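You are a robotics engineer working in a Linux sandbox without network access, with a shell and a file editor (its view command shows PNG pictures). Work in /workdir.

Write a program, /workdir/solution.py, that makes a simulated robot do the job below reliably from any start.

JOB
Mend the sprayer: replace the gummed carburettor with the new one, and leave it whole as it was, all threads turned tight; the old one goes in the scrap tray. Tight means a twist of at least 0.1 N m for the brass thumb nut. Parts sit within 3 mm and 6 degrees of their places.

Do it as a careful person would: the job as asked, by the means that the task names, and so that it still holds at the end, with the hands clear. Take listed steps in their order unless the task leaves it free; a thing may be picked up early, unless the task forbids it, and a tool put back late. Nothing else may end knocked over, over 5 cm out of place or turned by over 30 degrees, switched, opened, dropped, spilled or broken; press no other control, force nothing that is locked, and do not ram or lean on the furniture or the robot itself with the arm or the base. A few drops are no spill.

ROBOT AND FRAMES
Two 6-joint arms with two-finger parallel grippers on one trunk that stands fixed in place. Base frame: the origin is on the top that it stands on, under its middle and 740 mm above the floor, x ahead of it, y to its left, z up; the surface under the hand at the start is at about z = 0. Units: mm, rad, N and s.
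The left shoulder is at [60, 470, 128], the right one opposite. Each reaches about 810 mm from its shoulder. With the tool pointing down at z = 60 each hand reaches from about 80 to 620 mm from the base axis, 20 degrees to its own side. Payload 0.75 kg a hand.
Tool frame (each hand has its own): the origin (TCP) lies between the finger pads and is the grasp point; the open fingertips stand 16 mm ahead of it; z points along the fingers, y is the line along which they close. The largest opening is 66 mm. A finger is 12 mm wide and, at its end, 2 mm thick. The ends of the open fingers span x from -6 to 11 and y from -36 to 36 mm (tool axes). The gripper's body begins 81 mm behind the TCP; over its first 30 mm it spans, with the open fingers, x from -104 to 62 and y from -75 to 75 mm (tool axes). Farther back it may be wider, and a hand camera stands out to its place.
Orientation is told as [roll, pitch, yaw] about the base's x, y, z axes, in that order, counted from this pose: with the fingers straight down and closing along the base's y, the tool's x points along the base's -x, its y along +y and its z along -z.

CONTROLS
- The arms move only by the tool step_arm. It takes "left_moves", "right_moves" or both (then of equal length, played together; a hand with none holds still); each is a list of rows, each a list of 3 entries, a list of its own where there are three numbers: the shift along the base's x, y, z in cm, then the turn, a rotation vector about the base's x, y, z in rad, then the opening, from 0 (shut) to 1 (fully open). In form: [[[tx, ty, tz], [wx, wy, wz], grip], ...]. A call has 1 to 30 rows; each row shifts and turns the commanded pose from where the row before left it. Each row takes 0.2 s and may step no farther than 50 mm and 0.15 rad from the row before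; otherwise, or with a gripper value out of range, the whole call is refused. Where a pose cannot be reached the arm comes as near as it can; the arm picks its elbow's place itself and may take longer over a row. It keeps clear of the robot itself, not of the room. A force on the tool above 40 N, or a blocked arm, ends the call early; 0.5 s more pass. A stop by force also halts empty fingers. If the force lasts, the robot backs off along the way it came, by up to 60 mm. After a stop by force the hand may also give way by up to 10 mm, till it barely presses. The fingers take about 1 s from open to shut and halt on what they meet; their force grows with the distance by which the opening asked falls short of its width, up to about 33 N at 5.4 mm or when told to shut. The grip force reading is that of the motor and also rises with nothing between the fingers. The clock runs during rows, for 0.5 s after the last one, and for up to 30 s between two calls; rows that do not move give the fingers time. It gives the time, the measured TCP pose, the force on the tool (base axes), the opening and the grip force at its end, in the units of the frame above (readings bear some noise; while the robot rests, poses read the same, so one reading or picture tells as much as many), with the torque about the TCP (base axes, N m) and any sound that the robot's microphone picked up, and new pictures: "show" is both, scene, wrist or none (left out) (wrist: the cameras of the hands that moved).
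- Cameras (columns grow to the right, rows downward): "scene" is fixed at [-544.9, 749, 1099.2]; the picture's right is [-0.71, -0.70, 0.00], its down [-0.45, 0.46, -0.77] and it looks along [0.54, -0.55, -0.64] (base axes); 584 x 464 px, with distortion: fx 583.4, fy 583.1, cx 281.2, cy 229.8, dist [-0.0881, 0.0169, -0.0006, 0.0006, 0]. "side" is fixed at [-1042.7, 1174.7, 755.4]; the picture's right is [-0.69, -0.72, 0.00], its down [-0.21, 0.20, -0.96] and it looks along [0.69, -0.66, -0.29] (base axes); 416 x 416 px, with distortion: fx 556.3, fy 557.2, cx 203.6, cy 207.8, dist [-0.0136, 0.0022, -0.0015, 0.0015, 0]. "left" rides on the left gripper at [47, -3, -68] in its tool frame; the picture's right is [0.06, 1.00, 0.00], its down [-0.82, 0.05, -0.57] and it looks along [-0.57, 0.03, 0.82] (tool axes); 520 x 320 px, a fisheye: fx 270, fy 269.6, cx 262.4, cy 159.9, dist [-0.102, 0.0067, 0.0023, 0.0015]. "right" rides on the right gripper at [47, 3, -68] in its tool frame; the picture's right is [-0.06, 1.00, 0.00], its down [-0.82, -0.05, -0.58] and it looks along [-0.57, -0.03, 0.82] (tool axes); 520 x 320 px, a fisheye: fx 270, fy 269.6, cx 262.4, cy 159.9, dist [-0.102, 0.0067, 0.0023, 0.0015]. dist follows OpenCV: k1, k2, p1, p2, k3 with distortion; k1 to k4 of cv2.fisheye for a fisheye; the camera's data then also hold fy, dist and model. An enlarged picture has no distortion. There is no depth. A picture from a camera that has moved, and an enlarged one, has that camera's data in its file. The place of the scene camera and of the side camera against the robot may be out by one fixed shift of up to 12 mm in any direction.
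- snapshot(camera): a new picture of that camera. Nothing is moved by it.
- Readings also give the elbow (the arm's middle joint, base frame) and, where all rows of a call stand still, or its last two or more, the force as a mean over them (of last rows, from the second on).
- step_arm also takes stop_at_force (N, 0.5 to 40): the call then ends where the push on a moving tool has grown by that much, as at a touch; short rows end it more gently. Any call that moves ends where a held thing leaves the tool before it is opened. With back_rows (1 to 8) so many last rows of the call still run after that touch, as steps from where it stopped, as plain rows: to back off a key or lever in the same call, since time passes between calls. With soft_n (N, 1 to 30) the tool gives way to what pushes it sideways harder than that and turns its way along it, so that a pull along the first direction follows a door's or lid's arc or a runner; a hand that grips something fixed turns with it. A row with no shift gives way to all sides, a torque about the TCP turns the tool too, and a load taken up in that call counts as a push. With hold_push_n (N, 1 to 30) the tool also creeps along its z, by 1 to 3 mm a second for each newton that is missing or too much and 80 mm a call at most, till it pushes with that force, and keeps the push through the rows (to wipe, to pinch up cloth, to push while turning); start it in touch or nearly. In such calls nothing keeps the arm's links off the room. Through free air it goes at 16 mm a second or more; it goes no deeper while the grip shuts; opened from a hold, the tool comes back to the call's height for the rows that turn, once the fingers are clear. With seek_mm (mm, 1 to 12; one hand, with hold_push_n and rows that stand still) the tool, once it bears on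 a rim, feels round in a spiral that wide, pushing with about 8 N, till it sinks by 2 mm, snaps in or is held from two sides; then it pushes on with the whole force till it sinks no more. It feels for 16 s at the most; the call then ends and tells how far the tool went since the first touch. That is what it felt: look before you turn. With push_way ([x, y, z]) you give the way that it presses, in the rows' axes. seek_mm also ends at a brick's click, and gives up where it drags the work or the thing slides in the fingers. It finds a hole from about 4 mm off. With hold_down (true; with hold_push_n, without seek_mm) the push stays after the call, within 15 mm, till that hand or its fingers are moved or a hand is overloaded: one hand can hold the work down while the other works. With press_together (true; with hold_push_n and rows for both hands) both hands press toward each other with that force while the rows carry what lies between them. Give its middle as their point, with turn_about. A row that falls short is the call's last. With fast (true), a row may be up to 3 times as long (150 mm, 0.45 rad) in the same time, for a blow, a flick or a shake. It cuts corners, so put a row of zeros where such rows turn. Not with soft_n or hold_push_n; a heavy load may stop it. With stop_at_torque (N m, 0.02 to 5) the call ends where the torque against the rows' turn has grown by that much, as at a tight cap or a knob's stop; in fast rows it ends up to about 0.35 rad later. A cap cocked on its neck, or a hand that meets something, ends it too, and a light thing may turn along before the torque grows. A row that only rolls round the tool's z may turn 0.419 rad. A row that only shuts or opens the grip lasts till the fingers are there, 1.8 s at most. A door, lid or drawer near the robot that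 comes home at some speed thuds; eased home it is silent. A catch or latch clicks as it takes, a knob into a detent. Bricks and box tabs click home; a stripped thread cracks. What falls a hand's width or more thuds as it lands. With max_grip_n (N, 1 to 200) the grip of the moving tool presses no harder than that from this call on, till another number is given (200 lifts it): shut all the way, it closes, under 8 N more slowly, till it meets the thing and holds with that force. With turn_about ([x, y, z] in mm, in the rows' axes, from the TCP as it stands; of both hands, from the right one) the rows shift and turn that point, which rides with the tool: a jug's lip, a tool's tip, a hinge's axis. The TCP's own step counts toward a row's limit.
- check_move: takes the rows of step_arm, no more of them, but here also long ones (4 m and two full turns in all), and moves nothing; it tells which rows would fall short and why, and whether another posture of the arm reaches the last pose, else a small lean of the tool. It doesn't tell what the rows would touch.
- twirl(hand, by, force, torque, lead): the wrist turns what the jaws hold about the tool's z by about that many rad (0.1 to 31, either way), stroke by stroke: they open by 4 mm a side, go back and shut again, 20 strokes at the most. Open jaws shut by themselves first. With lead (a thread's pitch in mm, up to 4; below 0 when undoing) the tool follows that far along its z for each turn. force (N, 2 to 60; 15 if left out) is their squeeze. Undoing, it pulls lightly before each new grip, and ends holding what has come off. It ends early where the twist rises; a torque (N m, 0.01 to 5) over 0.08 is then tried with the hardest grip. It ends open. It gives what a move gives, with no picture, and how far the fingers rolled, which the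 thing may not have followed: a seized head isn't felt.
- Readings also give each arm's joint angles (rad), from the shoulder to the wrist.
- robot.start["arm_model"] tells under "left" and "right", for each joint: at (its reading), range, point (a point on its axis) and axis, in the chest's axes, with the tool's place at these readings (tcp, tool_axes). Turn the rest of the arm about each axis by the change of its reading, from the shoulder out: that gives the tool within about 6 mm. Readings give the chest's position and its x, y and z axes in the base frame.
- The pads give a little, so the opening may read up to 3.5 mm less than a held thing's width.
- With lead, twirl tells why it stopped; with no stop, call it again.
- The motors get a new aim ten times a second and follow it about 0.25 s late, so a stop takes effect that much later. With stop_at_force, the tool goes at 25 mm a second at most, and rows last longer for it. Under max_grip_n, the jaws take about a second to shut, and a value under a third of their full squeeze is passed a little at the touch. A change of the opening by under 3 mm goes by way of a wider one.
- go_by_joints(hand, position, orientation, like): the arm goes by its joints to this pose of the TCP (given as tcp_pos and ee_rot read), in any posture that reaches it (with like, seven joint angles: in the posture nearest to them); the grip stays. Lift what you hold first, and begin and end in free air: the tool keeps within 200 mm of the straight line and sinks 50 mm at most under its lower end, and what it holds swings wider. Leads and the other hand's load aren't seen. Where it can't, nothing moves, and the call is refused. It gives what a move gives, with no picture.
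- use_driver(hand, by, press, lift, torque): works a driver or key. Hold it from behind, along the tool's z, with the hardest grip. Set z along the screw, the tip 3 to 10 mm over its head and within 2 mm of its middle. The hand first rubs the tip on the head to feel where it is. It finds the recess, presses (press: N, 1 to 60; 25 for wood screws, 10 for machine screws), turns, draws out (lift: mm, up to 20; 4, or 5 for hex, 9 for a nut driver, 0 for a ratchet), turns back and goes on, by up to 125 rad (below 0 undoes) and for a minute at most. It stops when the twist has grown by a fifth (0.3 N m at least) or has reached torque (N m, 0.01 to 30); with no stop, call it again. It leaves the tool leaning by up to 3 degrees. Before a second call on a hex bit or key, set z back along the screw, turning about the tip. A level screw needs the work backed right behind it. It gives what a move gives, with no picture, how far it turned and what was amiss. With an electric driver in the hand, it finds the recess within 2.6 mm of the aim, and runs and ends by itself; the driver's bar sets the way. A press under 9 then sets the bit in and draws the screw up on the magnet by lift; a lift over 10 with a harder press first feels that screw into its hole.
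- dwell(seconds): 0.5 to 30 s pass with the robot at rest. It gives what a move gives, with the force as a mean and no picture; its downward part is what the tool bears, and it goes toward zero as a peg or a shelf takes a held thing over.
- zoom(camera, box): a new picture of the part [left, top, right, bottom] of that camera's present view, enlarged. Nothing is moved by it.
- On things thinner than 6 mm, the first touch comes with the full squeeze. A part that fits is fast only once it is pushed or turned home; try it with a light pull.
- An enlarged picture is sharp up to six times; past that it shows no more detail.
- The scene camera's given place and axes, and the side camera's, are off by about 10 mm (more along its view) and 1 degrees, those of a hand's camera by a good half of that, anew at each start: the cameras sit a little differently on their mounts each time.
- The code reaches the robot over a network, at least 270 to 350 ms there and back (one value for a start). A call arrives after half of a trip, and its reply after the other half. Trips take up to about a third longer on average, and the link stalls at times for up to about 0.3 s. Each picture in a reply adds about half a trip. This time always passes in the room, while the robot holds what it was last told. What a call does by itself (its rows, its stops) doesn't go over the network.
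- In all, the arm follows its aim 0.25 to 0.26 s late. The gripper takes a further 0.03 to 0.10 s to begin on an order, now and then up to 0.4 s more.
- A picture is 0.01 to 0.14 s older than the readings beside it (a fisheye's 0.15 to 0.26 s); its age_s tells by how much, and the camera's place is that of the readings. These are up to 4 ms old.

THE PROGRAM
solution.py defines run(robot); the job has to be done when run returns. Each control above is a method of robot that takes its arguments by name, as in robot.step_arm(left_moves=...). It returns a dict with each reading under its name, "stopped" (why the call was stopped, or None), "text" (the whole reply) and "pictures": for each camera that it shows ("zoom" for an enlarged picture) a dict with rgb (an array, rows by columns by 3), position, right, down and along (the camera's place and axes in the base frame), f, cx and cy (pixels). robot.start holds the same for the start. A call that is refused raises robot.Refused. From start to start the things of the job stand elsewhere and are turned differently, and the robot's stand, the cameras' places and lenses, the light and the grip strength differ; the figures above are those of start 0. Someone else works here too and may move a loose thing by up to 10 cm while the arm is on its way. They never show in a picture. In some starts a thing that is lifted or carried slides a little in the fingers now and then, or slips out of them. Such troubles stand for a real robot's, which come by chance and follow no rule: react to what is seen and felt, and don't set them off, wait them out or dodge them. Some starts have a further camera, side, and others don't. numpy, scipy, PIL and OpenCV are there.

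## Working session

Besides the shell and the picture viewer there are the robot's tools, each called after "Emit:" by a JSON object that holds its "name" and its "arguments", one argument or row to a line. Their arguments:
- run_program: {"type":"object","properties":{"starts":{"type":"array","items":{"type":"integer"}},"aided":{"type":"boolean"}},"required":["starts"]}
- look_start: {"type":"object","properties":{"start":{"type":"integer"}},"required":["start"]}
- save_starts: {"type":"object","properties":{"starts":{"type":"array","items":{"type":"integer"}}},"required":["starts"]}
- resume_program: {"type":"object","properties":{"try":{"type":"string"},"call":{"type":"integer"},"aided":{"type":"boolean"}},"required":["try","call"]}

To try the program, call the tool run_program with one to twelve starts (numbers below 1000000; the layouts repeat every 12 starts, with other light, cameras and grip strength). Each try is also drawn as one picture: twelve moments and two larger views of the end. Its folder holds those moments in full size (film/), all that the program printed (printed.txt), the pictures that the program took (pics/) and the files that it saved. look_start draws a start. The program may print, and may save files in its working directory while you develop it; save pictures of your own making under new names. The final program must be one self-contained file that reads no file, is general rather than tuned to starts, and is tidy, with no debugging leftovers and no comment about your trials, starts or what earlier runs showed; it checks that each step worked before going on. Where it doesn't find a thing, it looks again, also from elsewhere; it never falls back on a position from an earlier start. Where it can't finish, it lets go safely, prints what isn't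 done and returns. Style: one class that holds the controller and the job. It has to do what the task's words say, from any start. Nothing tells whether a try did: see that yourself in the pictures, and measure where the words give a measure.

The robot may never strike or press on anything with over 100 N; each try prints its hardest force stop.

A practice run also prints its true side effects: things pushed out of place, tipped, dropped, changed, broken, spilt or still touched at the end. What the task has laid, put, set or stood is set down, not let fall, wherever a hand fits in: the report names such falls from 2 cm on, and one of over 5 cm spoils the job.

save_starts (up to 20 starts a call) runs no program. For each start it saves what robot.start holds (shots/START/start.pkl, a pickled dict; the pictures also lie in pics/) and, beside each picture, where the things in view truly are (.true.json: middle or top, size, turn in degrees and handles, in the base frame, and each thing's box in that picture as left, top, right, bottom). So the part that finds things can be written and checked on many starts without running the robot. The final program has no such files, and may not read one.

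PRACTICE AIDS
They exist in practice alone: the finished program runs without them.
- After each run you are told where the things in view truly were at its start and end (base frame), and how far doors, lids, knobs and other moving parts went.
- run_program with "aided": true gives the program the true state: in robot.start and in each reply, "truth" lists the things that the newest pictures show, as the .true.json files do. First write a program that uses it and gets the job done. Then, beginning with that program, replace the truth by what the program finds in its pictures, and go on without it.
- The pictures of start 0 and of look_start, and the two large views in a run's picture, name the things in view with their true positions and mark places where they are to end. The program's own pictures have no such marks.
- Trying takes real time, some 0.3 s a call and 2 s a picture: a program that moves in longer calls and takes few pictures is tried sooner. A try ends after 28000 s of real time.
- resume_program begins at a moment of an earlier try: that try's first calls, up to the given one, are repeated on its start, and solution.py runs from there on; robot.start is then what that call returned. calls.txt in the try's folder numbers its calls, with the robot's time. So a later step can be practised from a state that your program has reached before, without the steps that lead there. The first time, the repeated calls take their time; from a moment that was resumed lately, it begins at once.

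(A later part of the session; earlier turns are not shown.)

Emit:
{"name": "run_program", "arguments": {
  "starts": [12000,87001,150002,234567,311104,405125,499998,571231,660008,743913,828286,999995]
}}

```text
start 12000: the program ran to its end; ended at 1265 s after 596 calls; force stops 0; side effects: none; picture: runs/054_start12000/film.png
truly, at the start (base frame, mm): new carburettor middle [179.0, -92.0, 15.0], turned -15.0 degrees; cream filter housing middle [145.0, 60.0, 178.0], turned -90.0 degrees; black filter cover middle [145.0, 60.0, 194.0], turned -90.0 degrees; brass thumb nut middle [145.0, 82.0, 211.0], turned -90.0 degrees; brass thumb nut middle [145.0, 38.0, 211.0], turned -90.0 degrees; gummed carburettor middle [141.0, 60.0, 157.0], turned -90.0 degrees; scrap tray top [37.0, -207.0, 4.0], turned 125.0 degrees; carburettor leaflet middle [435.0, 63.0, 133.0], turned -80.0 degrees; scrap tray middle [37.0, -207.0, 12.0], turned 125.0 degrees
truly, at the end (base frame, mm): new carburettor middle [141.0, 61.0, 157.0], turned -92.0 degrees; cream filter housing middle [144.0, 61.0, 178.0], turned -91.0 degrees; yellow filter foam middle [145.0, 61.0, 186.0], turned -91.0 degrees; black filter cover middle [145.0, 61.0, 194.0], turned -91.0 degrees; brass thumb nut middle [145.0, 82.0, 211.0], turned 86.0 degrees; brass thumb nut middle [145.0, 38.0, 211.0], turned 158.0 degrees; gummed carburettor middle [31.0, -198.0, 19.0], turned 151.0 degrees; scrap tray top [37.0, -207.0, 4.0], turned 124.0 degrees; carburettor leaflet middle [435.0, 63.0, 133.0], turned -80.0 degrees
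Trying to tighten the second nut: the thumb nut has left the fingers
Trying to tighten the second nut: stopped in row 2 (left hand): the held thing left the tool; the commanded pose is now the measured one
The sprayer is mended.

start 87001: the program ran to its end; ended at 1096 s after 507 calls; force stops 1, the hardest at 40 N; side effects: none; picture: runs/054_start87001/film.png
truly, at the start (base frame, mm): new carburettor middle [126.0, -248.0, 15.0], turned -90.0 degrees; cream filter housing middle [145.0, 60.0, 178.0], turned -90.0 degrees; black filter cover middle [145.0, 60.0, 194.0], turned -90.0 degrees; brass thumb nut middle [145.0, 82.0, 211.0], turned -90.0 degrees; brass thumb nut middle [145.0, 38.0, 211.0], turned -90.0 degrees; gummed carburettor middle [141.0, 60.0, 157.0], turned -90.0 degrees; scrap tray top [181.0, -116.0, 4.0], turned 171.0 degrees
truly, at the end (base frame, mm): new carburettor middle [140.0, 60.0, 157.0], turned -90.0 degrees; cream filter housing middle [145.0, 60.0, 178.0], turned -88.0 degrees; yellow filter foam middle [145.0, 61.0, 186.0], turned -87.0 degrees; black filter cover middle [145.0, 59.0, 194.0], turned -88.0 degrees; brass thumb nut middle [145.0, 82.0, 211.0], turned 67.0 degrees; brass thumb nut middle [145.0, 38.0, 211.0], turned -23.0 degrees; gummed carburettor middle [181.0, -126.0, 19.0], turned -39.0 degrees; scrap tray top [181.0, -116.0, 4.0], turned 171.0 degrees
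Trying to put the gummed carburettor in the scrap tray: stopped in row 17 (left hand): the force on the tool passed its limit at 40 N (the readings are from after the stop); the commanded pose is now the measured one
Trying to put the gummed carburettor in the scrap tray: stopped in row 9 (right hand): the held thing left the tool; the commanded pose is now the measured one
Trying to fit the new carburettor: stopped in row 3 (left hand): the held thing left the tool; the commanded pose is now the measured one
The sprayer is mended.

start 150002: the program ran to its end; ended at 976 s after 442 calls; force stops 0; side effects: none; picture: runs/054_start150002/film.png
truly, at the start (base frame, mm): new carburettor middle [205.0, -102.0, 15.0], turned -6.0 degrees; cream filter housing middle [145.0, 60.0, 178.0], turned -90.0 degrees; black filter cover middle [145.0, 60.0, 194.0], turned -90.0 degrees; brass thumb nut middle [145.0, 82.0, 211.0], turned -90.0 degrees; brass thumb nut middle [145.0, 38.0, 211.0], turned -90.0 degrees; gummed carburettor middle [141.0, 60.0, 157.0], turned -90.0 degrees; scrap tray top [13.0, -211.0, 4.0], turned 110.0 degrees
truly, at the end (base frame, mm): new carburettor middle [140.0, 60.0, 157.0], turned -91.0 degrees; cream filter housing middle [145.0, 61.0, 178.0], turned -88.0 degrees; yellow filter foam middle [146.0, 60.0, 186.0], turned -88.0 degrees; black filter cover middle [145.0, 61.0, 194.0], turned -88.0 degrees; brass thumb nut middle [145.0, 82.0, 211.0], turned -138.0 degrees; brass thumb nut middle [145.0, 38.0, 211.0], turned -156.0 degrees; gummed carburettor middle [5.0, -202.0, 19.0], turned -133.0 degrees; scrap tray top [13.0, -211.0, 4.0], turned 110.0 degrees
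The sprayer is mended.

start 234567: the program ran to its end; ended at 884 s after 394 calls; force stops 0; side effects: none; picture: runs/054_start234567/film.png
truly, at the start (base frame, mm): new carburettor middle [257.0, 176.0, 15.0], turned -119.0 degrees; cream filter housing middle [155.0, 40.0, 178.0], turned 90.0 degrees; black filter cover middle [155.0, 40.0, 194.0], turned 90.0 degrees; brass thumb nut middle [155.0, 18.0, 211.0], turned 90.0 degrees; brass thumb nut middle [155.0, 62.0, 211.0], turned 90.0 degrees; gummed carburettor middle [159.0, 40.0, 157.0], turned 90.0 degrees; scrap tray top [235.0, 390.0, 4.0], turned 90.0 degrees; scrap tray middle [235.0, 390.0, 12.0], turned 90.0 degrees
truly, at the end (base frame, mm): new carburettor middle [159.0, 41.0, 157.0], turned 88.0 degrees; cream filter housing middle [155.0, 41.0, 178.0], turned 89.0 degrees; yellow filter foam middle [155.0, 42.0, 186.0], turned 89.0 degrees; black filter cover middle [154.0, 41.0, 194.0], turned 89.0 degrees; brass thumb nut middle [155.0, 18.0, 211.0], turned 8.0 degrees; brass thumb nut middle [155.0, 62.0, 211.0], turned -166.0 degrees; gummed carburettor middle [240.0, 376.0, 19.0], turned 119.0 degrees; scrap tray top [235.0, 390.0, 4.0], turned 90.0 degrees; scrap tray middle [235.0, 390.0, 12.0], turned 90.0 degrees
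The sprayer is mended.

start 311104: the program ran to its end; ended at 842 s after 376 calls; force stops 0; side effects: none; picture: runs/054_start311104/film.png
truly, at the start (base frame, mm): new carburettor middle [208.0, -155.0, 16.0], turned -162.0 degrees; cream filter housing middle [145.0, -40.0, 178.0], turned -90.0 degrees; black filter cover middle [145.0, -40.0, 194.0], turned -90.0 degrees; brass thumb nut middle [145.0, -18.0, 211.0], turned -90.0 degrees; brass thumb nut middle [145.0, -62.0, 211.0], turned -90.0 degrees; gummed carburettor middle [140.0, -40.0, 157.0], turned -90.0 degrees; scrap tray top [39.0, -201.0, 4.0], turned -112.0 degrees
truly, at the end (base frame, mm): new carburettor middle [140.0, -41.0, 157.0], turned -90.0 degrees; cream filter housing middle [145.0, -40.0, 178.0], turned -89.0 degrees; black filter cover middle [146.0, -41.0, 194.0], turned -90.0 degrees; brass thumb nut middle [145.0, -18.0, 211.0], turned 75.0 degrees; brass thumb nut middle [145.0, -62.0, 211.0], turned -12.0 degrees; gummed carburettor middle [29.0, -200.0, 19.0], turned -81.0 degrees; scrap tray top [39.0, -201.0, 4.0], turned -112.0 degrees; carburettor leaflet middle [402.0, 81.0, 133.0], turned -85.0 degrees
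The sprayer is mended.

start 405125: the program ran to its end; ended at 924 s after 408 calls; force stops 0; side effects: none; picture: runs/054_start405125/film.png
truly, at the start (base frame, mm): new carburettor middle [-3.0, -147.0, 15.0], turned -36.0 degrees; cream filter housing middle [145.0, -40.0, 178.0], turned -90.0 degrees; black filter cover middle [145.0, -40.0, 194.0], turned -90.0 degrees; brass thumb nut middle [145.0, -18.0, 211.0], turned -90.0 degrees; brass thumb nut middle [145.0, -62.0, 211.0], turned -90.0 degrees; gummed carburettor middle [141.0, -40.0, 157.0], turned -90.0 degrees; scrap tray top [142.0, -291.0, 4.0], turned -101.0 degrees; scrap tray middle [142.0, -291.0, 12.0], turned -101.0 degrees
truly, at the end (base frame, mm): new carburettor middle [140.0, -41.0, 157.0], turned -90.0 degrees; cream filter housing middle [145.0, -41.0, 178.0], turned -89.0 degrees; black filter cover middle [145.0, -41.0, 194.0], turned -88.0 degrees; brass thumb nut middle [145.0, -18.0, 211.0], turned 83.0 degrees; brass thumb nut middle [145.0, -62.0, 211.0], turned -7.0 degrees; gummed carburettor middle [138.0, -279.0, 19.0], turned -104.0 degrees; scrap tray top [142.0, -291.0, 4.0], turned -101.0 degrees; scrap tray middle [142.0, -291.0, 12.0], turned -101.0 degrees
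The sprayer is mended.

start 499998: the program ran to its end; ended at 907 s after 405 calls; force stops 0; side effects: none; picture: runs/054_start499998/film.png
truly, at the start (base frame, mm): new carburettor middle [302.0, -26.0, 15.0], turned -3.0 degrees; cream filter housing middle [155.0, 40.0, 178.0], turned 90.0 degrees; black filter cover middle [155.0, 40.0, 194.0], turned 90.0 degrees; brass thumb nut middle [155.0, 18.0, 211.0], turned 90.0 degrees; brass thumb nut middle [155.0, 62.0, 211.0], turned 90.0 degrees; gummed carburettor middle [159.0, 40.0, 157.0], turned 90.0 degrees; scrap tray top [230.0, 286.0, 4.0], turned 75.0 degrees; scrap tray middle [230.0, 286.0, 12.0], turned 75.0 degrees
truly, at the end (base frame, mm): new carburettor middle [159.0, 40.0, 157.0], turned 89.0 degrees; cream filter housing middle [154.0, 40.0, 178.0], turned 90.0 degrees; yellow filter foam middle [155.0, 40.0, 186.0], turned 90.0 degrees; black filter cover middle [155.0, 41.0, 194.0], turned 90.0 degrees; brass thumb nut middle [155.0, 18.0, 211.0], turned 15.0 degrees; brass thumb nut middle [155.0, 62.0, 211.0], turned 161.0 degrees; gummed carburettor middle [232.0, 284.0, 19.0], turned 105.0 degrees; scrap tray top [230.0, 286.0, 4.0], turned 75.0 degrees; scrap tray middle [230.0, 286.0, 12.0], turned 75.0 degrees
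The sprayer is mended.

start 571231: the program ran to its end; ended at 890 s after 390 calls; force stops 0; side effects: none; picture: runs/054_start571231/film.png
truly, at the start (base frame, mm): new carburettor middle [160.0, -203.0, 15.0], turned 27.0 degrees; cream filter housing middle [145.0, -40.0, 178.0], turned -90.0 degrees; yellow filter foam middle [145.0, -40.0, 186.0], turned -90.0 degrees; black filter cover middle [145.0, -40.0, 194.0], turned -90.0 degrees; brass thumb nut middle [145.0, -18.0, 211.0], turned -90.0 degrees; brass thumb nut middle [145.0, -62.0, 211.0], turned -90.0 degrees; gummed carburettor middle [140.0, -40.0, 157.0], turned -90.0 degrees; scrap tray top [28.0, -171.0, 4.0], turned 6.0 degrees; carburettor leaflet middle [401.0, -1.0, 133.0], turned -109.0 degrees
truly, at the end (base frame, mm): new carburettor middle [140.0, -41.0, 157.0], turned -91.0 degrees; cream filter housing middle [144.0, -41.0, 178.0], turned -90.0 degrees; yellow filter foam middle [144.0, -41.0, 186.0], turned -90.0 degrees; black filter cover middle [144.0, -41.0, 194.0], turned -90.0 degrees; brass thumb nut middle [145.0, -18.0, 211.0], turned 93.0 degrees; brass thumb nut middle [145.0, -62.0, 211.0], turned 172.0 degrees; gummed carburettor middle [28.0, -175.0, 19.0], turned -143.0 degrees; scrap tray top [28.0, -171.0, 4.0], turned 6.0 degrees
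The sprayer is mended.

start 660008: the program ran to its end; ended at 1546 s after 806 calls; force stops 0; side effects: none; picture: runs/054_start660008/film.png
truly, at the start (base frame, mm): new carburettor middle [224.0, -113.0, 15.0], turned -107.0 degrees; cream filter housing middle [145.0, 60.0, 178.0], turned -90.0 degrees; black filter cover middle [145.0, 60.0, 194.0], turned -90.0 degrees; brass thumb nut middle [145.0, 82.0, 211.0], turned -90.0 degrees; brass thumb nut middle [145.0, 38.0, 211.0], turned -90.0 degrees; gummed carburettor middle [141.0, 60.0, 157.0], turned -90.0 degrees; scrap tray top [16.0, -196.0, 4.0], turned 179.0 degrees; carburettor leaflet middle [410.0, -68.0, 133.0], turned -81.0 degrees; scrap tray middle [16.0, -196.0, 12.0], turned 179.0 degrees
truly, at the end (base frame, mm): new carburettor middle [140.0, 61.0, 157.0], turned -90.0 degrees; cream filter housing middle [145.0, 61.0, 178.0], turned -88.0 degrees; yellow filter foam middle [146.0, 61.0, 186.0], turned -89.0 degrees; black filter cover middle [145.0, 61.0, 194.0], turned -88.0 degrees; brass thumb nut middle [145.0, 82.0, 211.0], turned 64.0 degrees; brass thumb nut middle [145.0, 38.0, 211.0], turned 149.0 degrees; gummed carburettor middle [11.0, -197.0, 19.0], turned -149.0 degrees; scrap tray top [16.0, -196.0, 4.0], turned 179.0 degrees; carburettor leaflet middle [410.0, -68.0, 133.0], turned -81.0 degrees
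Trying to put the gummed carburettor in the scrap tray: the gummed carburettor is not found
The sprayer is mended.

start 743913: the program ran to its end; ended at 865 s after 377 calls; force stops 0; side effects: none; picture: runs/054_start743913/film.png
truly, at the start (base frame, mm): new carburettor middle [277.0, 192.0, 15.0], turned -44.0 degrees; cream filter housing middle [155.0, 40.0, 178.0], turned 90.0 degrees; black filter cover middle [155.0, 40.0, 194.0], turned 90.0 degrees; brass thumb nut middle [155.0, 18.0, 211.0], turned 90.0 degrees; brass thumb nut middle [155.0, 62.0, 211.0], turned 90.0 degrees; gummed carburettor middle [159.0, 40.0, 157.0], turned 90.0 degrees; scrap tray top [235.0, 390.0, 4.0], turned 90.0 degrees; scrap tray middle [235.0, 390.0, 12.0], turned 90.0 degrees
truly, at the end (base frame, mm): new carburettor middle [159.0, 40.0, 157.0], turned 90.0 degrees; cream filter housing middle [155.0, 41.0, 178.0], turned 91.0 degrees; yellow filter foam middle [155.0, 41.0, 186.0], turned 91.0 degrees; black filter cover middle [155.0, 41.0, 194.0], turned 91.0 degrees; brass thumb nut middle [155.0, 18.0, 211.0], turned 158.0 degrees; brass thumb nut middle [155.0, 62.0, 211.0], turned -84.0 degrees; gummed carburettor middle [241.0, 382.0, 19.0], turned 121.0 degrees; scrap tray top [235.0, 390.0, 4.0], turned 90.0 degrees; scrap tray middle [235.0, 390.0, 12.0], turned 90.0 degrees
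The sprayer is mended.

start 828286: the program ran to its end; ended at 429 s after 213 calls; force stops 0; side effects: none; picture: runs/054_start828286/film.png
truly, at the start (base frame, mm): new carburettor middle [38.0, 120.0, 15.0], turned -140.0 degrees; cream filter housing middle [145.0, 60.0, 178.0], turned -90.0 degrees; yellow filter foam middle [145.0, 60.0, 186.0], turned -90.0 degrees; black filter cover middle [145.0, 60.0, 194.0], turned -90.0 degrees; brass thumb nut middle [145.0, 82.0, 211.0], turned -90.0 degrees; brass thumb nut middle [145.0, 38.0, 211.0], turned -90.0 degrees; gummed carburettor middle [141.0, 60.0, 157.0], turned -90.0 degrees; scrap tray top [44.0, -165.0, 4.0], turned 147.0 degrees; carburettor leaflet middle [351.0, 72.0, 133.0], turned -89.0 degrees
truly, at the end (base frame, mm): new carburettor middle [38.0, 120.0, 15.0], turned -140.0 degrees; cream filter housing middle [145.0, 60.0, 178.0], turned -90.0 degrees; yellow filter foam middle [145.0, 60.0, 187.0], turned -90.0 degrees; black filter cover middle [145.0, 60.0, 194.0], turned -90.0 degrees; brass thumb nut middle [101.0, 225.0, 8.0], turned 75.0 degrees; brass thumb nut middle [-23.0, -54.0, 10.0], turned -38.0 degrees; gummed carburettor middle [140.0, 60.0, 157.0], turned -90.0 degrees; scrap tray top [44.0, -166.0, 4.0], turned 147.0 degrees; carburettor leaflet middle [351.0, 72.0, 133.0], turned -89.0 degrees
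Trying to take off the second nut: stopped in row 2 (left hand): the held thing left the tool; the commanded pose is now the measured one
Trying to take off the second nut: the fingers close to 5 mm instead of 18
Trying to take off the second nut: the fingers close to 5 mm instead of 18
Trying to take off the second nut: the fingers close to 5 mm instead of 18
Trying to take off the second nut: the fingers close to 5 mm instead of 18
Trying to take off the second nut: the fingers close to 5 mm instead of 18
Trying to take off the second nut: the fingers close to 5 mm instead of 18
Trying to take off the second nut: the fingers close to 5 mm instead of 18
Not done: take off the second nut; take off the filter cover; take off the filter housing; put the gummed carburettor in the scrap tray; fit the new carburettor; refit the filter housing; refit the filter foam; refit the filter cover; tighten the first nut; tighten the second nut

start 999995: the program ran to its end; ended at 884 s after 388 calls; force stops 0; side effects: none; picture: runs/054_start999995/film.png
truly, at the start (base frame, mm): new carburettor middle [222.0, -207.0, 15.0], turned -18.0 degrees; cream filter housing middle [145.0, -40.0, 178.0], turned -90.0 degrees; black filter cover middle [145.0, -40.0, 194.0], turned -90.0 degrees; brass thumb nut middle [145.0, -18.0, 211.0], turned -90.0 degrees; brass thumb nut middle [145.0, -62.0, 211.0], turned -90.0 degrees; gummed carburettor middle [140.0, -40.0, 157.0], turned -90.0 degrees; scrap tray top [19.0, -224.0, 4.0], turned -179.0 degrees
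truly, at the end (base frame, mm): new carburettor middle [140.0, -41.0, 157.0], turned -90.0 degrees; cream filter housing middle [144.0, -41.0, 178.0], turned -90.0 degrees; black filter cover middle [144.0, -41.0, 194.0], turned -90.0 degrees; brass thumb nut middle [145.0, -18.0, 211.0], turned -144.0 degrees; brass thumb nut middle [145.0, -62.0, 211.0], turned -12.0 degrees; gummed carburettor middle [20.0, -228.0, 19.0], turned -30.0 degrees; scrap tray top [19.0, -224.0, 4.0], turned -179.0 degrees; carburettor leaflet middle [439.0, 86.0, 133.0], turned -109.0 degrees
The sprayer is mended.
```

```bash
cd /workdir; cmp solution.py prog.py && echo identical; for s in 828286 87001 660008; do echo == $s; ls runs/054_start$s/pics | wc -l; ls runs/054_start$s/film; done; ls runs/054_start828286/pics | tail -40; cat dev/devlog.py; cat dev/t21.py | head -40
```

```text
identical
== 828286
62
00_0s.png
01_24s.png
02_59s.png
03_80s.png
04_108s.png
05_131s.png
06_175s.png
07_209s.png
08_252s.png
09_299s.png
10_373s.png
11_429s.png
== 87001
178
00_0s.png
01_47s.png
02_89s.png
03_114s.png
04_172s.png
05_249s.png
06_359s.png
07_497s.png
08_686s.png
09_807s.png
10_948s.png
11_1096s.png
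== 660008
452
00_0s.png
01_46s.png
02_103s.png
03_157s.png
04_231s.png
05_331s.png
06_527s.png
07_735s.png
08_915s.png
09_1074s.png
10_1328s.png
11_1546s.png
022_left.json
022_left.png
025_left.json
025_left.png
027_left.json
027_left.png
029_left.json
029_left.png
032_left.json
032_left.png
034_left.json
034_left.png
036_left.json
036_left.png
040_left.json
040_left.png
085_left.json
085_left.png
089_left.json
089_left.png
099_left.json
099_left.png
137_left.json
137_left.png
138_left.json
138_left.png
140_left.json
140_left.png
177_left.json
177_left.png
188_left.json
188_left.png
202_left.json
202_left.png
213_left.json
213_left.png
225_left.json
225_left.png
236_left.json
236_left.png
import pickle,os
class Logged:
    def __init__(s,robot):
        s._r=robot; s.start=robot.start; s.Refused=robot.Refused
        s._f=open('log.pkl','wb'); s.calls=0; s._put('start',{},robot.start)
    def _put(s,name,kw,r):
        pickle.dump((name,kw,r),s._f); s._f.flush()
    def note(s,name,**kw): s._put('note:'+name,kw,None)
    def __getattr__(s,name):
        def f(**kw):
            s.calls+=1;r=getattr(s._r,name)(**kw); s._put(name,kw,r); return r
        return f
def load(d):
    out=[]
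    with open(os.path.join(d,'log.pkl'),'rb') as f:
        while True:
            try: out.append(pickle.load(f))
            except EOFError: break
    return out
def last(k=1):
    import glob
    return sorted(glob.glob('/workdir/runs/*'),key=lambda x:int(x.split('/')[-1].split('_')[0]))[-k]
import sys,glob,pickle;sys.path.insert(0,'/workdir');sys.path.insert(0,'/workdir/dev')
from prog import *
NS=SimpleNamespace
def view(d):
    v=make_view(dict(right=[1,0,0],down=[0,1,0],along=[0,0,1],rgb=d['rgb'],f=d['f'][0],fy=d['f'][1],cx=d['c'][0],cy=d['c'][1],dist=d['dist'],model='fisheye',position=[0,0,0]))
    v.pose=d['pose'];v.blind=d['blind'];return v
def sheet(ims,cols=4,size=400,name='/tmp/m.png'):
    out=[]
    for t,im in ims:
        k=size/max(im.shape[:2]);im=cv2.resize(im,None,fx=k,fy=k,interpolation=cv2.INTER_CUBIC);c=np.zeros((size,size,3),np.uint8);c[:im.shape[0],:im.shape[1]]=im[:size,:size]
        cv2.putText(c,t,(3,14),0,.5,(0,255,255),1);out.append(c)
    out+=[out[0]*0]*(-len(out)%cols)
    cv2.imwrite(name,np.vstack([np.hstack(out[i:i+cols]) for i in range(0,len(out),cols)]))
def recs():
    for f in sorted(glob.glob('/workdir/runs/033*/shots.pkl')):
        for r in pickle.load(open(f,'rb')):r['run']=f.split('start')[1][:3];yield r
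if __name__=='__main__':
    ims=[]
    for r in recs():
        for d in r['close'][1:]:
            v=view(d);e=r['truth'][0];u,w=project(v,carry(inv(v.pose),e['centre'])).astype(int)
            im=cv2.copyMakeBorder(v.rgb,60,60,60,60,0)[w:w+120,u:u+120,::-1]
            if im.size:ims.append(('%s z%d t%d'%(r['run'],e['centre'][2],e['tilt']),im))
    sheet(ims,5,280)
```

View /workdir/runs/054_start828286/film.png

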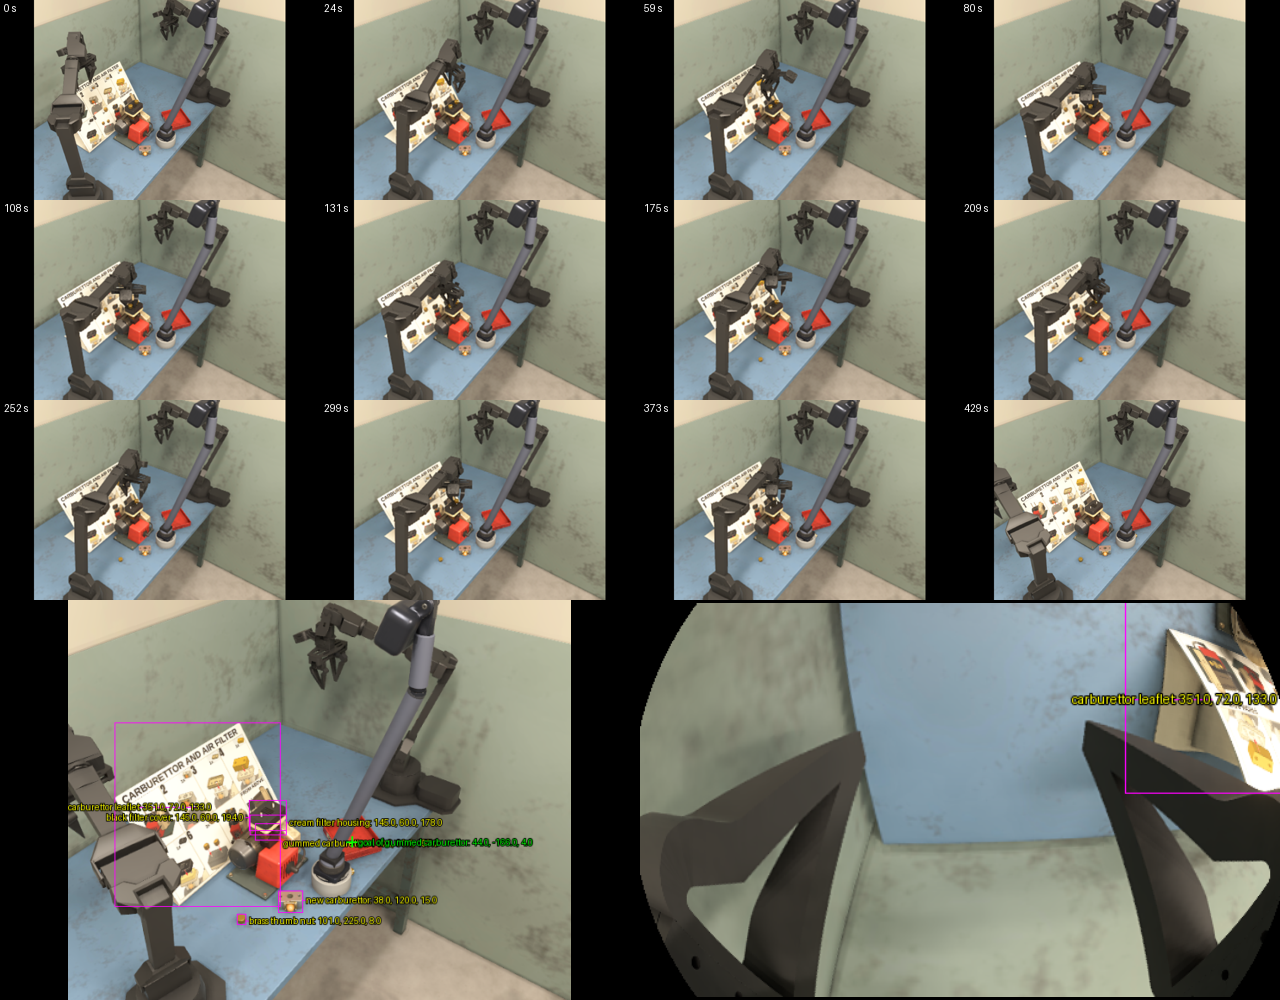

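View /workdir/runs/054_start87001/film.png

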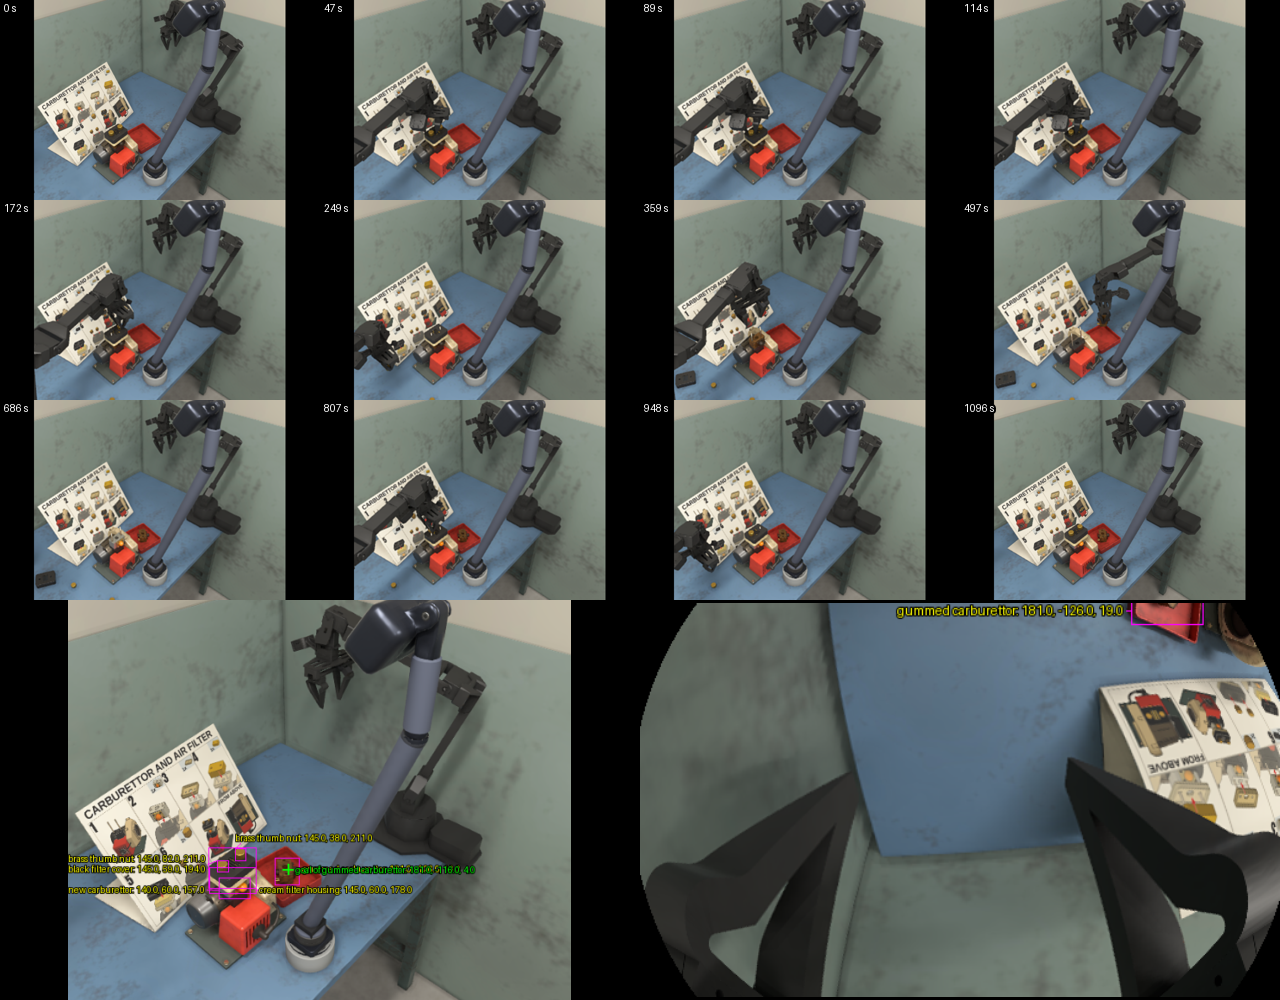

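View /workdir/runs/054_start660008/film.png

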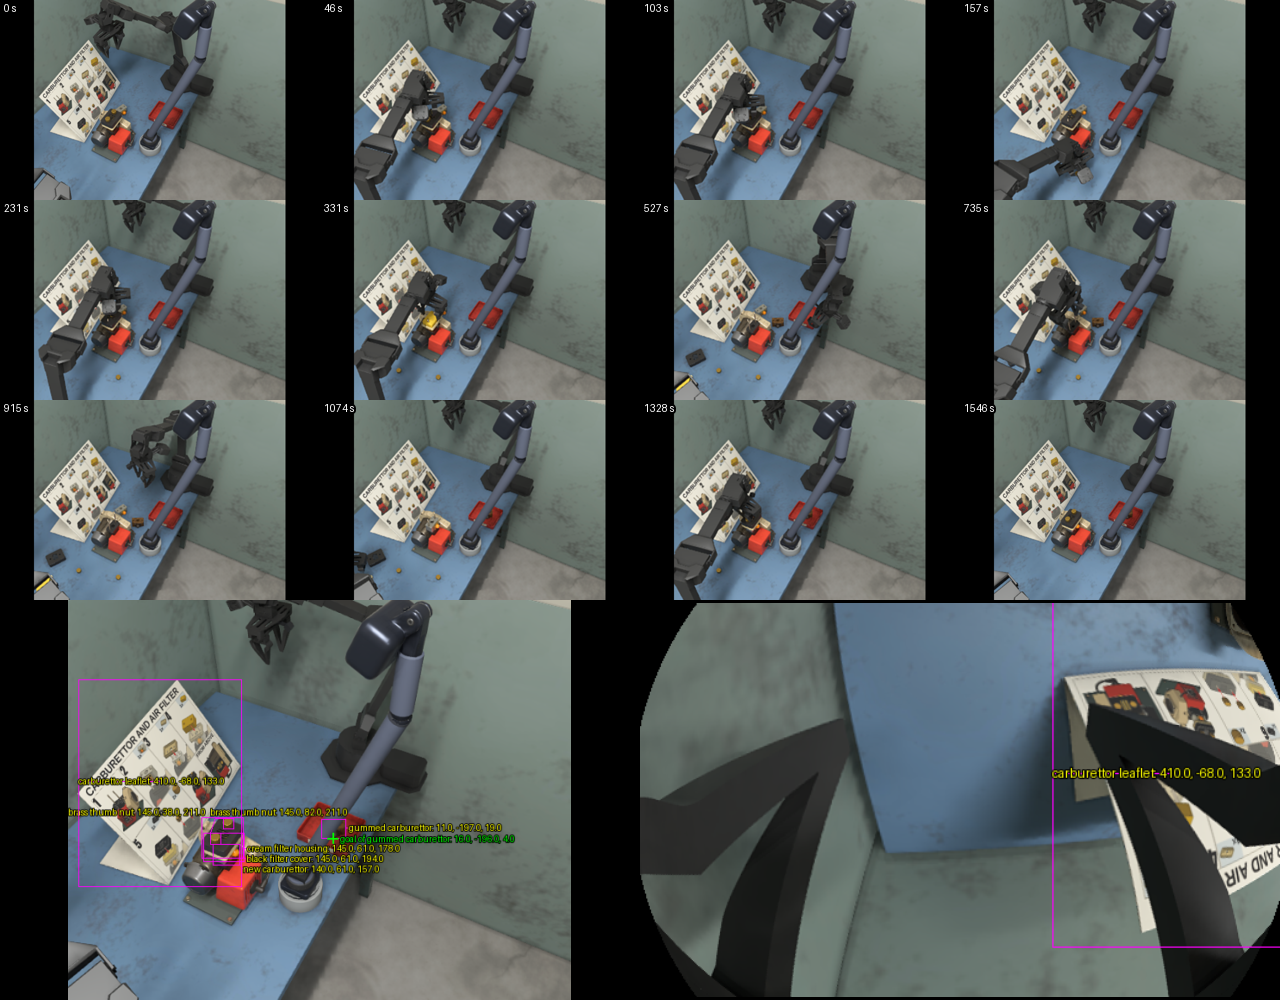

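```bash
cd /workdir; cat > /tmp/sh.py <<'EOF'
import sys,glob,cv2,numpy as np,os
run,lo,hi=sys.argv[1],int(sys.argv[2]),int(sys.argv[3]);cols=int(sys.argv[4]) if len(sys.argv)>4 else 3
fs=[f for f in sorted(glob.glob(run+'/pics/*.png'),key=lambda f:int(os.path.basename(f).split('_')[0])) if lo<=int(os.path.basename(f).split('_')[0])<=hi]
ims=[]
for f in fs:
    im=cv2.resize(cv2.imread(f),(520,320));cv2.putText(im,os.path.basename(f),(3,16),0,.55,(0,255,255),2);ims.append(im)
ims+=[ims[0]*0]*(-len(ims)%cols)
cv2.imwrite(sys.argv[5] if len(sys.argv)>5 else '/tmp/m.png',np.vstack([np.hstack(ims[i:i+cols]) for i in range(0,len(ims),cols)]))
EOF
python /tmp/sh.py runs/054_start828286 137 202 3 /tmp/a.png; ls runs/054_start87001/pics/*.png | xargs -n1 basename | tr '\n' ' '; echo; ls runs/054_start660008/pics/*.png | xargs -n1 basename | tr '\n' ' '; echo; sed -n 120,140p runs/054_start828286/calls.txt; cat runs/054_start828286/pics/137_left.json
```

```text
000_left.png 000_right.png 000_scene.png 000_side.png 004_right.png 008_left.png 011_left.png 013_left.png 015_left.png 018_left.png 020_left.png 022_left.png 025_left.png 071_left.png 075_left.png 085_left.png 129_left.png 132_left.png 142_left.png 153_left.png 155_left.png 164_left.png 173_left.png 176_left.png 185_left.png 198_left.png 199_left.png 201_left.png 210_left.png 212_left.png 224_right.png 226_right.png 235_right.png 241_right.png 243_right.png 245_right.png 247_right.png 250_right.png 252_right.png 254_right.png 256_right.png 264_right.png 266_right.png 269_right.png 276_right.png 278_right.png 280_right.png 289_right.png 292_right.png 302_left.png 304_left.png 321_right.png 323_right.png 325_right.png 327_right.png 329_right.png 331_right.png 336_left.png 338_left.png 349_left.png 352_left.png 359_left.png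 362_left.png 364_left.png 366_left.png 377_left.png 379_left.png 386_left.png 389_left.png 391_left.png 393_left.png 401_left.png 404_left.png 410_left.png 413_left.png 415_left.png 417_left.png 425_left.png 427_left.png 428_left.png 489_left.png 490_left.png 493_left.png 495_left.png 503_left.png 505_left.png 506_left.png 558_left.png 559_left.png 
000_left.png 000_right.png 000_scene.png 000_side.png 004_right.png 008_left.png 011_left.png 013_left.png 015_left.png 018_left.png 020_left.png 022_left.png 025_left.png 081_left.png 085_left.png 095_left.png 136_left.png 139_left.png 149_left.png 161_left.png 163_left.png 172_left.png 182_left.png 185_left.png 194_left.png 202_left.png 205_left.png 216_right.png 218_right.png 220_right.png 222_right.png 224_right.png 226_right.png 228_right.png 230_right.png 233_right.png 235_right.png 237_right.png 239_right.png 241_right.png 243_right.png 245_right.png 247_right.png 249_right.png 252_right.png 254_right.png 256_right.png 258_right.png 260_right.png 262_right.png 264_right.png 266_right.png 268_right.png 270_right.png 272_right.png 276_left.png 278_left.png 280_left.png 282_left.png 284_left.png 286_left.png 291_right.png 293_right.png 295_right.png 297_right.png 299_right.png 301_right.png 303_right.png 307_left.png 309_left.png 311_left.png 313_left.png 315_left.png 317_left.png 319_left.png 322_right.png 325_right.png 327_right.png 329_right.png 331_right.png 333_right.png 335_right.png 337_right.png 339_right.png 341_right.png 343_right.png 345_right.png 347_right.png 349_right.png 353_left.png 355_left.png 357_left.png 359_left.png 361_left.png 363_left.png 366_right.png 368_right.png 370_right.png 372_right.png 375_right.png 377_right.png 381_left.png 383_left.png 385_left.png 387_left.png 389_left.png 392_left.png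 394_left.png 396_left.png 398_left.png 400_left.png 402_left.png 404_left.png 406_left.png 408_left.png 410_left.png 412_left.png 414_left.png 416_left.png 418_left.png 421_left.png 423_left.png 425_left.png 427_left.png 429_left.png 431_left.png 433_left.png 435_left.png 437_left.png 439_left.png 441_left.png 443_left.png 445_left.png 447_left.png 449_left.png 452_left.png 454_left.png 456_left.png 458_left.png 460_left.png 462_left.png 464_left.png 467_right.png 469_right.png 471_right.png 473_right.png 475_right.png 477_right.png 484_left.png 486_left.png 488_left.png 490_left.png 492_left.png 494_left.png 496_left.png 498_left.png 500_left.png 502_left.png 504_left.png 506_left.png 508_left.png 510_left.png 512_left.png 515_left.png 517_left.png 519_left.png 521_left.png 523_left.png 525_left.png 527_left.png 529_left.png 531_left.png 533_left.png 535_left.png 537_left.png 541_right.png 544_right.png 546_right.png 548_right.png 550_right.png 552_right.png 554_right.png 556_right.png 558_right.png 566_right.png 568_right.png 570_right.png 577_right.png 580_right.png 582_right.png 591_right.png 593_right.png 602_left.png 604_left.png 621_left.png 623_left.png 631_left.png 634_left.png 637_left.png 639_left.png 649_left.png 651_left.png 657_left.png 660_left.png 663_left.png 665_left.png 673_left.png 675_left.png 682_left.png 685_left.png 687_left.png 689_left.png 697_left.png 700_left.png 701_left.png 765_left.png 766_left.png 768_left.png 770_left.png 779_left.png 781_left.png 782_left.png 797_left.png 798_left.png 862_left.png 863_left.png 
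120 269.5 s step_arm
121 270.7 s step_arm
122 272.1 s step_arm
123 275.7 s step_arm
124 280.4 s step_arm
125 281.6 s step_arm
126 285.2 s step_arm
127 289.8 s step_arm
128 291.1 s step_arm
129 294.7 s step_arm
130 299.3 s step_arm
131 300.7 s step_arm
132 304.3 s step_arm
133 306.0 s step_arm
134 307.8 s step_arm
135 309.6 s step_arm
136 311.5 s step_arm
137 315.5 s step_arm
138 317.5 s step_arm
139 319.3 s step_arm
140 321.1 s step_arm
{"position": [138.3, 102.4, 336.5], "right": [0.9631, 0.2675, -0.0281], "down": [0.2432, -0.8218, 0.5153], "along": [0.1148, -0.5031, -0.8566], "f": 270.0, "cx": 262.4, "cy": 159.9, "fy": 269.6, "dist": [-0.102, 0.0067, 0.0023, 0.0015], "model": "fisheye", "age_s": 0.215}
```

View /tmp/a.png

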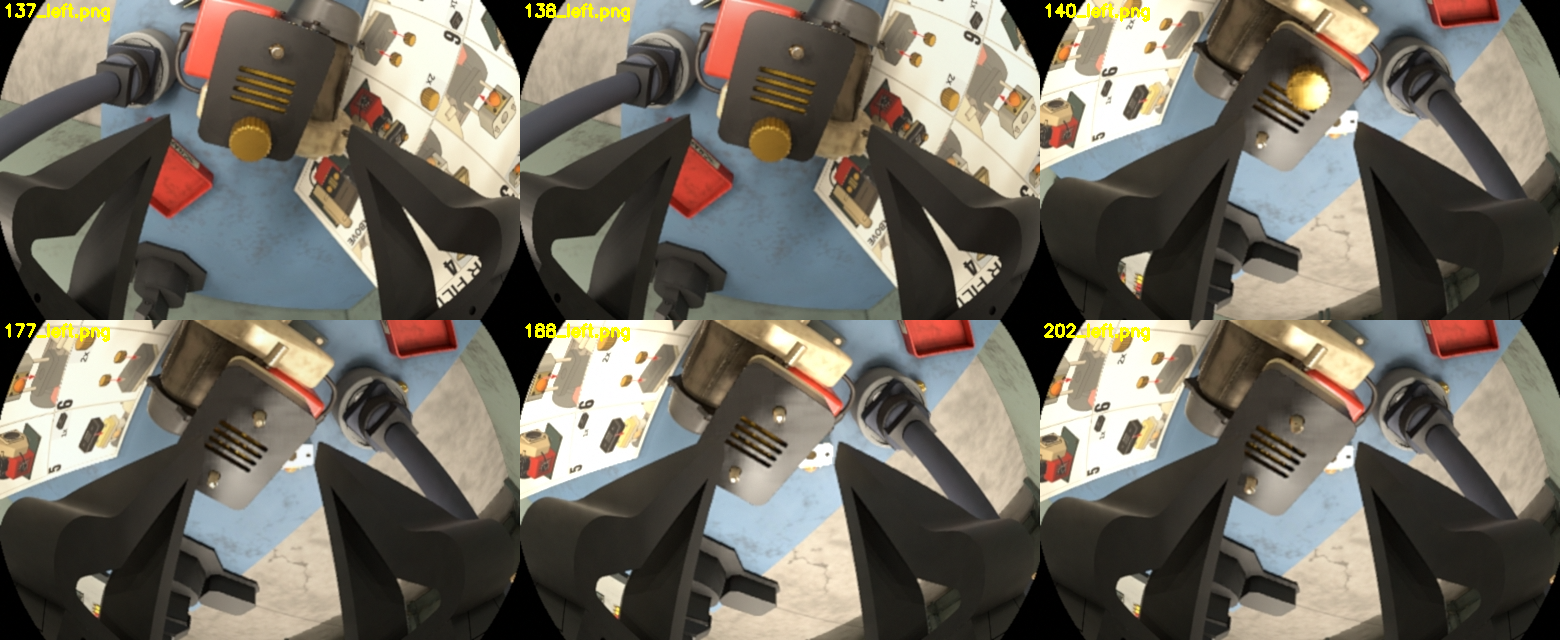

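```bash
cd /workdir; awk 'NR>=95 && NR<=160{printf "%s:%s(%.1f)%s ", $1,$2,$2-p,($4=="snapshot"?"S":""); } {p=$2}' runs/054_start828286/calls.txt; echo; python /tmp/sh.py runs/054_start87001 185 243 4 /tmp/a.png; python /tmp/sh.py runs/054_start660008 194 237 4 /tmp/b.png; python - <<'EOF'
import cv2
for n in 'ab':
    im=cv2.imread('/tmp/%s.png'%n);cv2.imwrite('/tmp/%s.png'%n,cv2.resize(im,None,fx=.8,fy=.8,interpolation=cv2.INTER_AREA))
EOF
awk 'NR>=160 && NR<=215{printf "%s:%s(%.1f)%s ", $1,$2,$2-p,($4=="snapshot"?"S":""); } {p=$2}' runs/054_start87001/calls.txt
```

```text
95:214.9(1.2) 96:218.5(3.6) 97:223.3(4.8) 98:225.3(2.0) 99:226.7(1.4) 100:230.3(3.6) 101:234.5(4.2) 102:235.7(1.2) 103:239.3(3.6) 104:240.7(1.4) 105:241.7(1.0) 106:243.3(1.6) 107:244.9(1.6) 108:246.1(1.2) 109:247.1(1.0) 110:252.2(5.1) 111:252.5(0.3)S 112:253.2(0.7)S 113:258.5(5.3) 114:258.8(0.3)S 115:260.4(1.6) 116:262.2(1.8) 117:264.0(1.8) 118:265.8(1.8) 119:267.7(1.9) 120:269.5(1.8) 121:270.7(1.2) 122:272.1(1.4) 123:275.7(3.6) 124:280.4(4.7) 125:281.6(1.2) 126:285.2(3.6) 127:289.8(4.6) 128:291.1(1.3) 129:294.7(3.6) 130:299.3(4.6) 131:300.7(1.4) 132:304.3(3.6) 133:306.0(1.7) 134:307.8(1.8) 135:309.6(1.8) 136:311.5(1.9) 137:315.5(4.0) 138:317.5(2.0) 139:319.3(1.8) 140:321.1(1.8) 141:322.9(1.8) 142:324.3(1.4) 143:326.1(1.8) 144:327.6(1.5) 145:328.6(1.0) 146:330.2(1.6) 147:330.5(0.3)S 148:331.8(1.3) 149:333.7(1.9) 150:335.3(1.6) 151:336.5(1.2) 152:338.1(1.6) 153:339.9(1.8) 154:341.4(1.5) 155:342.4(1.0) 156:343.5(1.1) 157:343.8(0.3)S 158:345.2(1.4) 159:347.0(1.8) 160:349.0(2.0) 
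160:378.1(1.4) 161:379.2(1.1) 162:382.4(3.2) 163:382.8(0.4)S 164:383.5(0.7)S 165:386.7(3.2) 166:387.0(0.3)S 167:389.1(2.1) 168:390.9(1.8) 169:393.5(2.6) 170:394.9(1.4) 171:396.7(1.8) 172:400.9(4.2) 173:402.0(1.1) 174:402.3(0.3)S 175:407.9(5.6) 176:408.2(0.3)S 177:409.9(1.7) 178:412.1(2.2) 179:414.6(2.5) 180:415.9(1.3) 181:420.5(4.6) 182:421.9(1.4) 183:423.7(1.8) 184:431.6(7.9) 185:433.6(2.0) 186:438.1(4.5) 187:438.5(0.4)S 188:440.6(2.1) 189:440.9(0.3)S 190:442.6(1.7) 191:444.4(1.8) 192:447.1(2.7) 193:448.3(1.2) 194:450.0(1.7) 195:451.5(1.5) 196:452.9(1.4) 197:453.4(0.5)S 198:456.9(3.5) 199:457.9(1.0) 200:459.6(1.7) 201:460.6(1.0) 202:463.8(3.2) 203:464.1(0.3)S 204:465.8(1.7) 205:466.1(0.3)S 206:467.8(1.7) 207:468.2(0.4)S 208:469.8(1.6) 209:470.2(0.4)S 210:471.9(1.7) 211:472.3(0.4)S 212:474.0(1.7) 213:474.3(0.3)S 214:477.5(3.2) 215:477.9(0.4)S 
```

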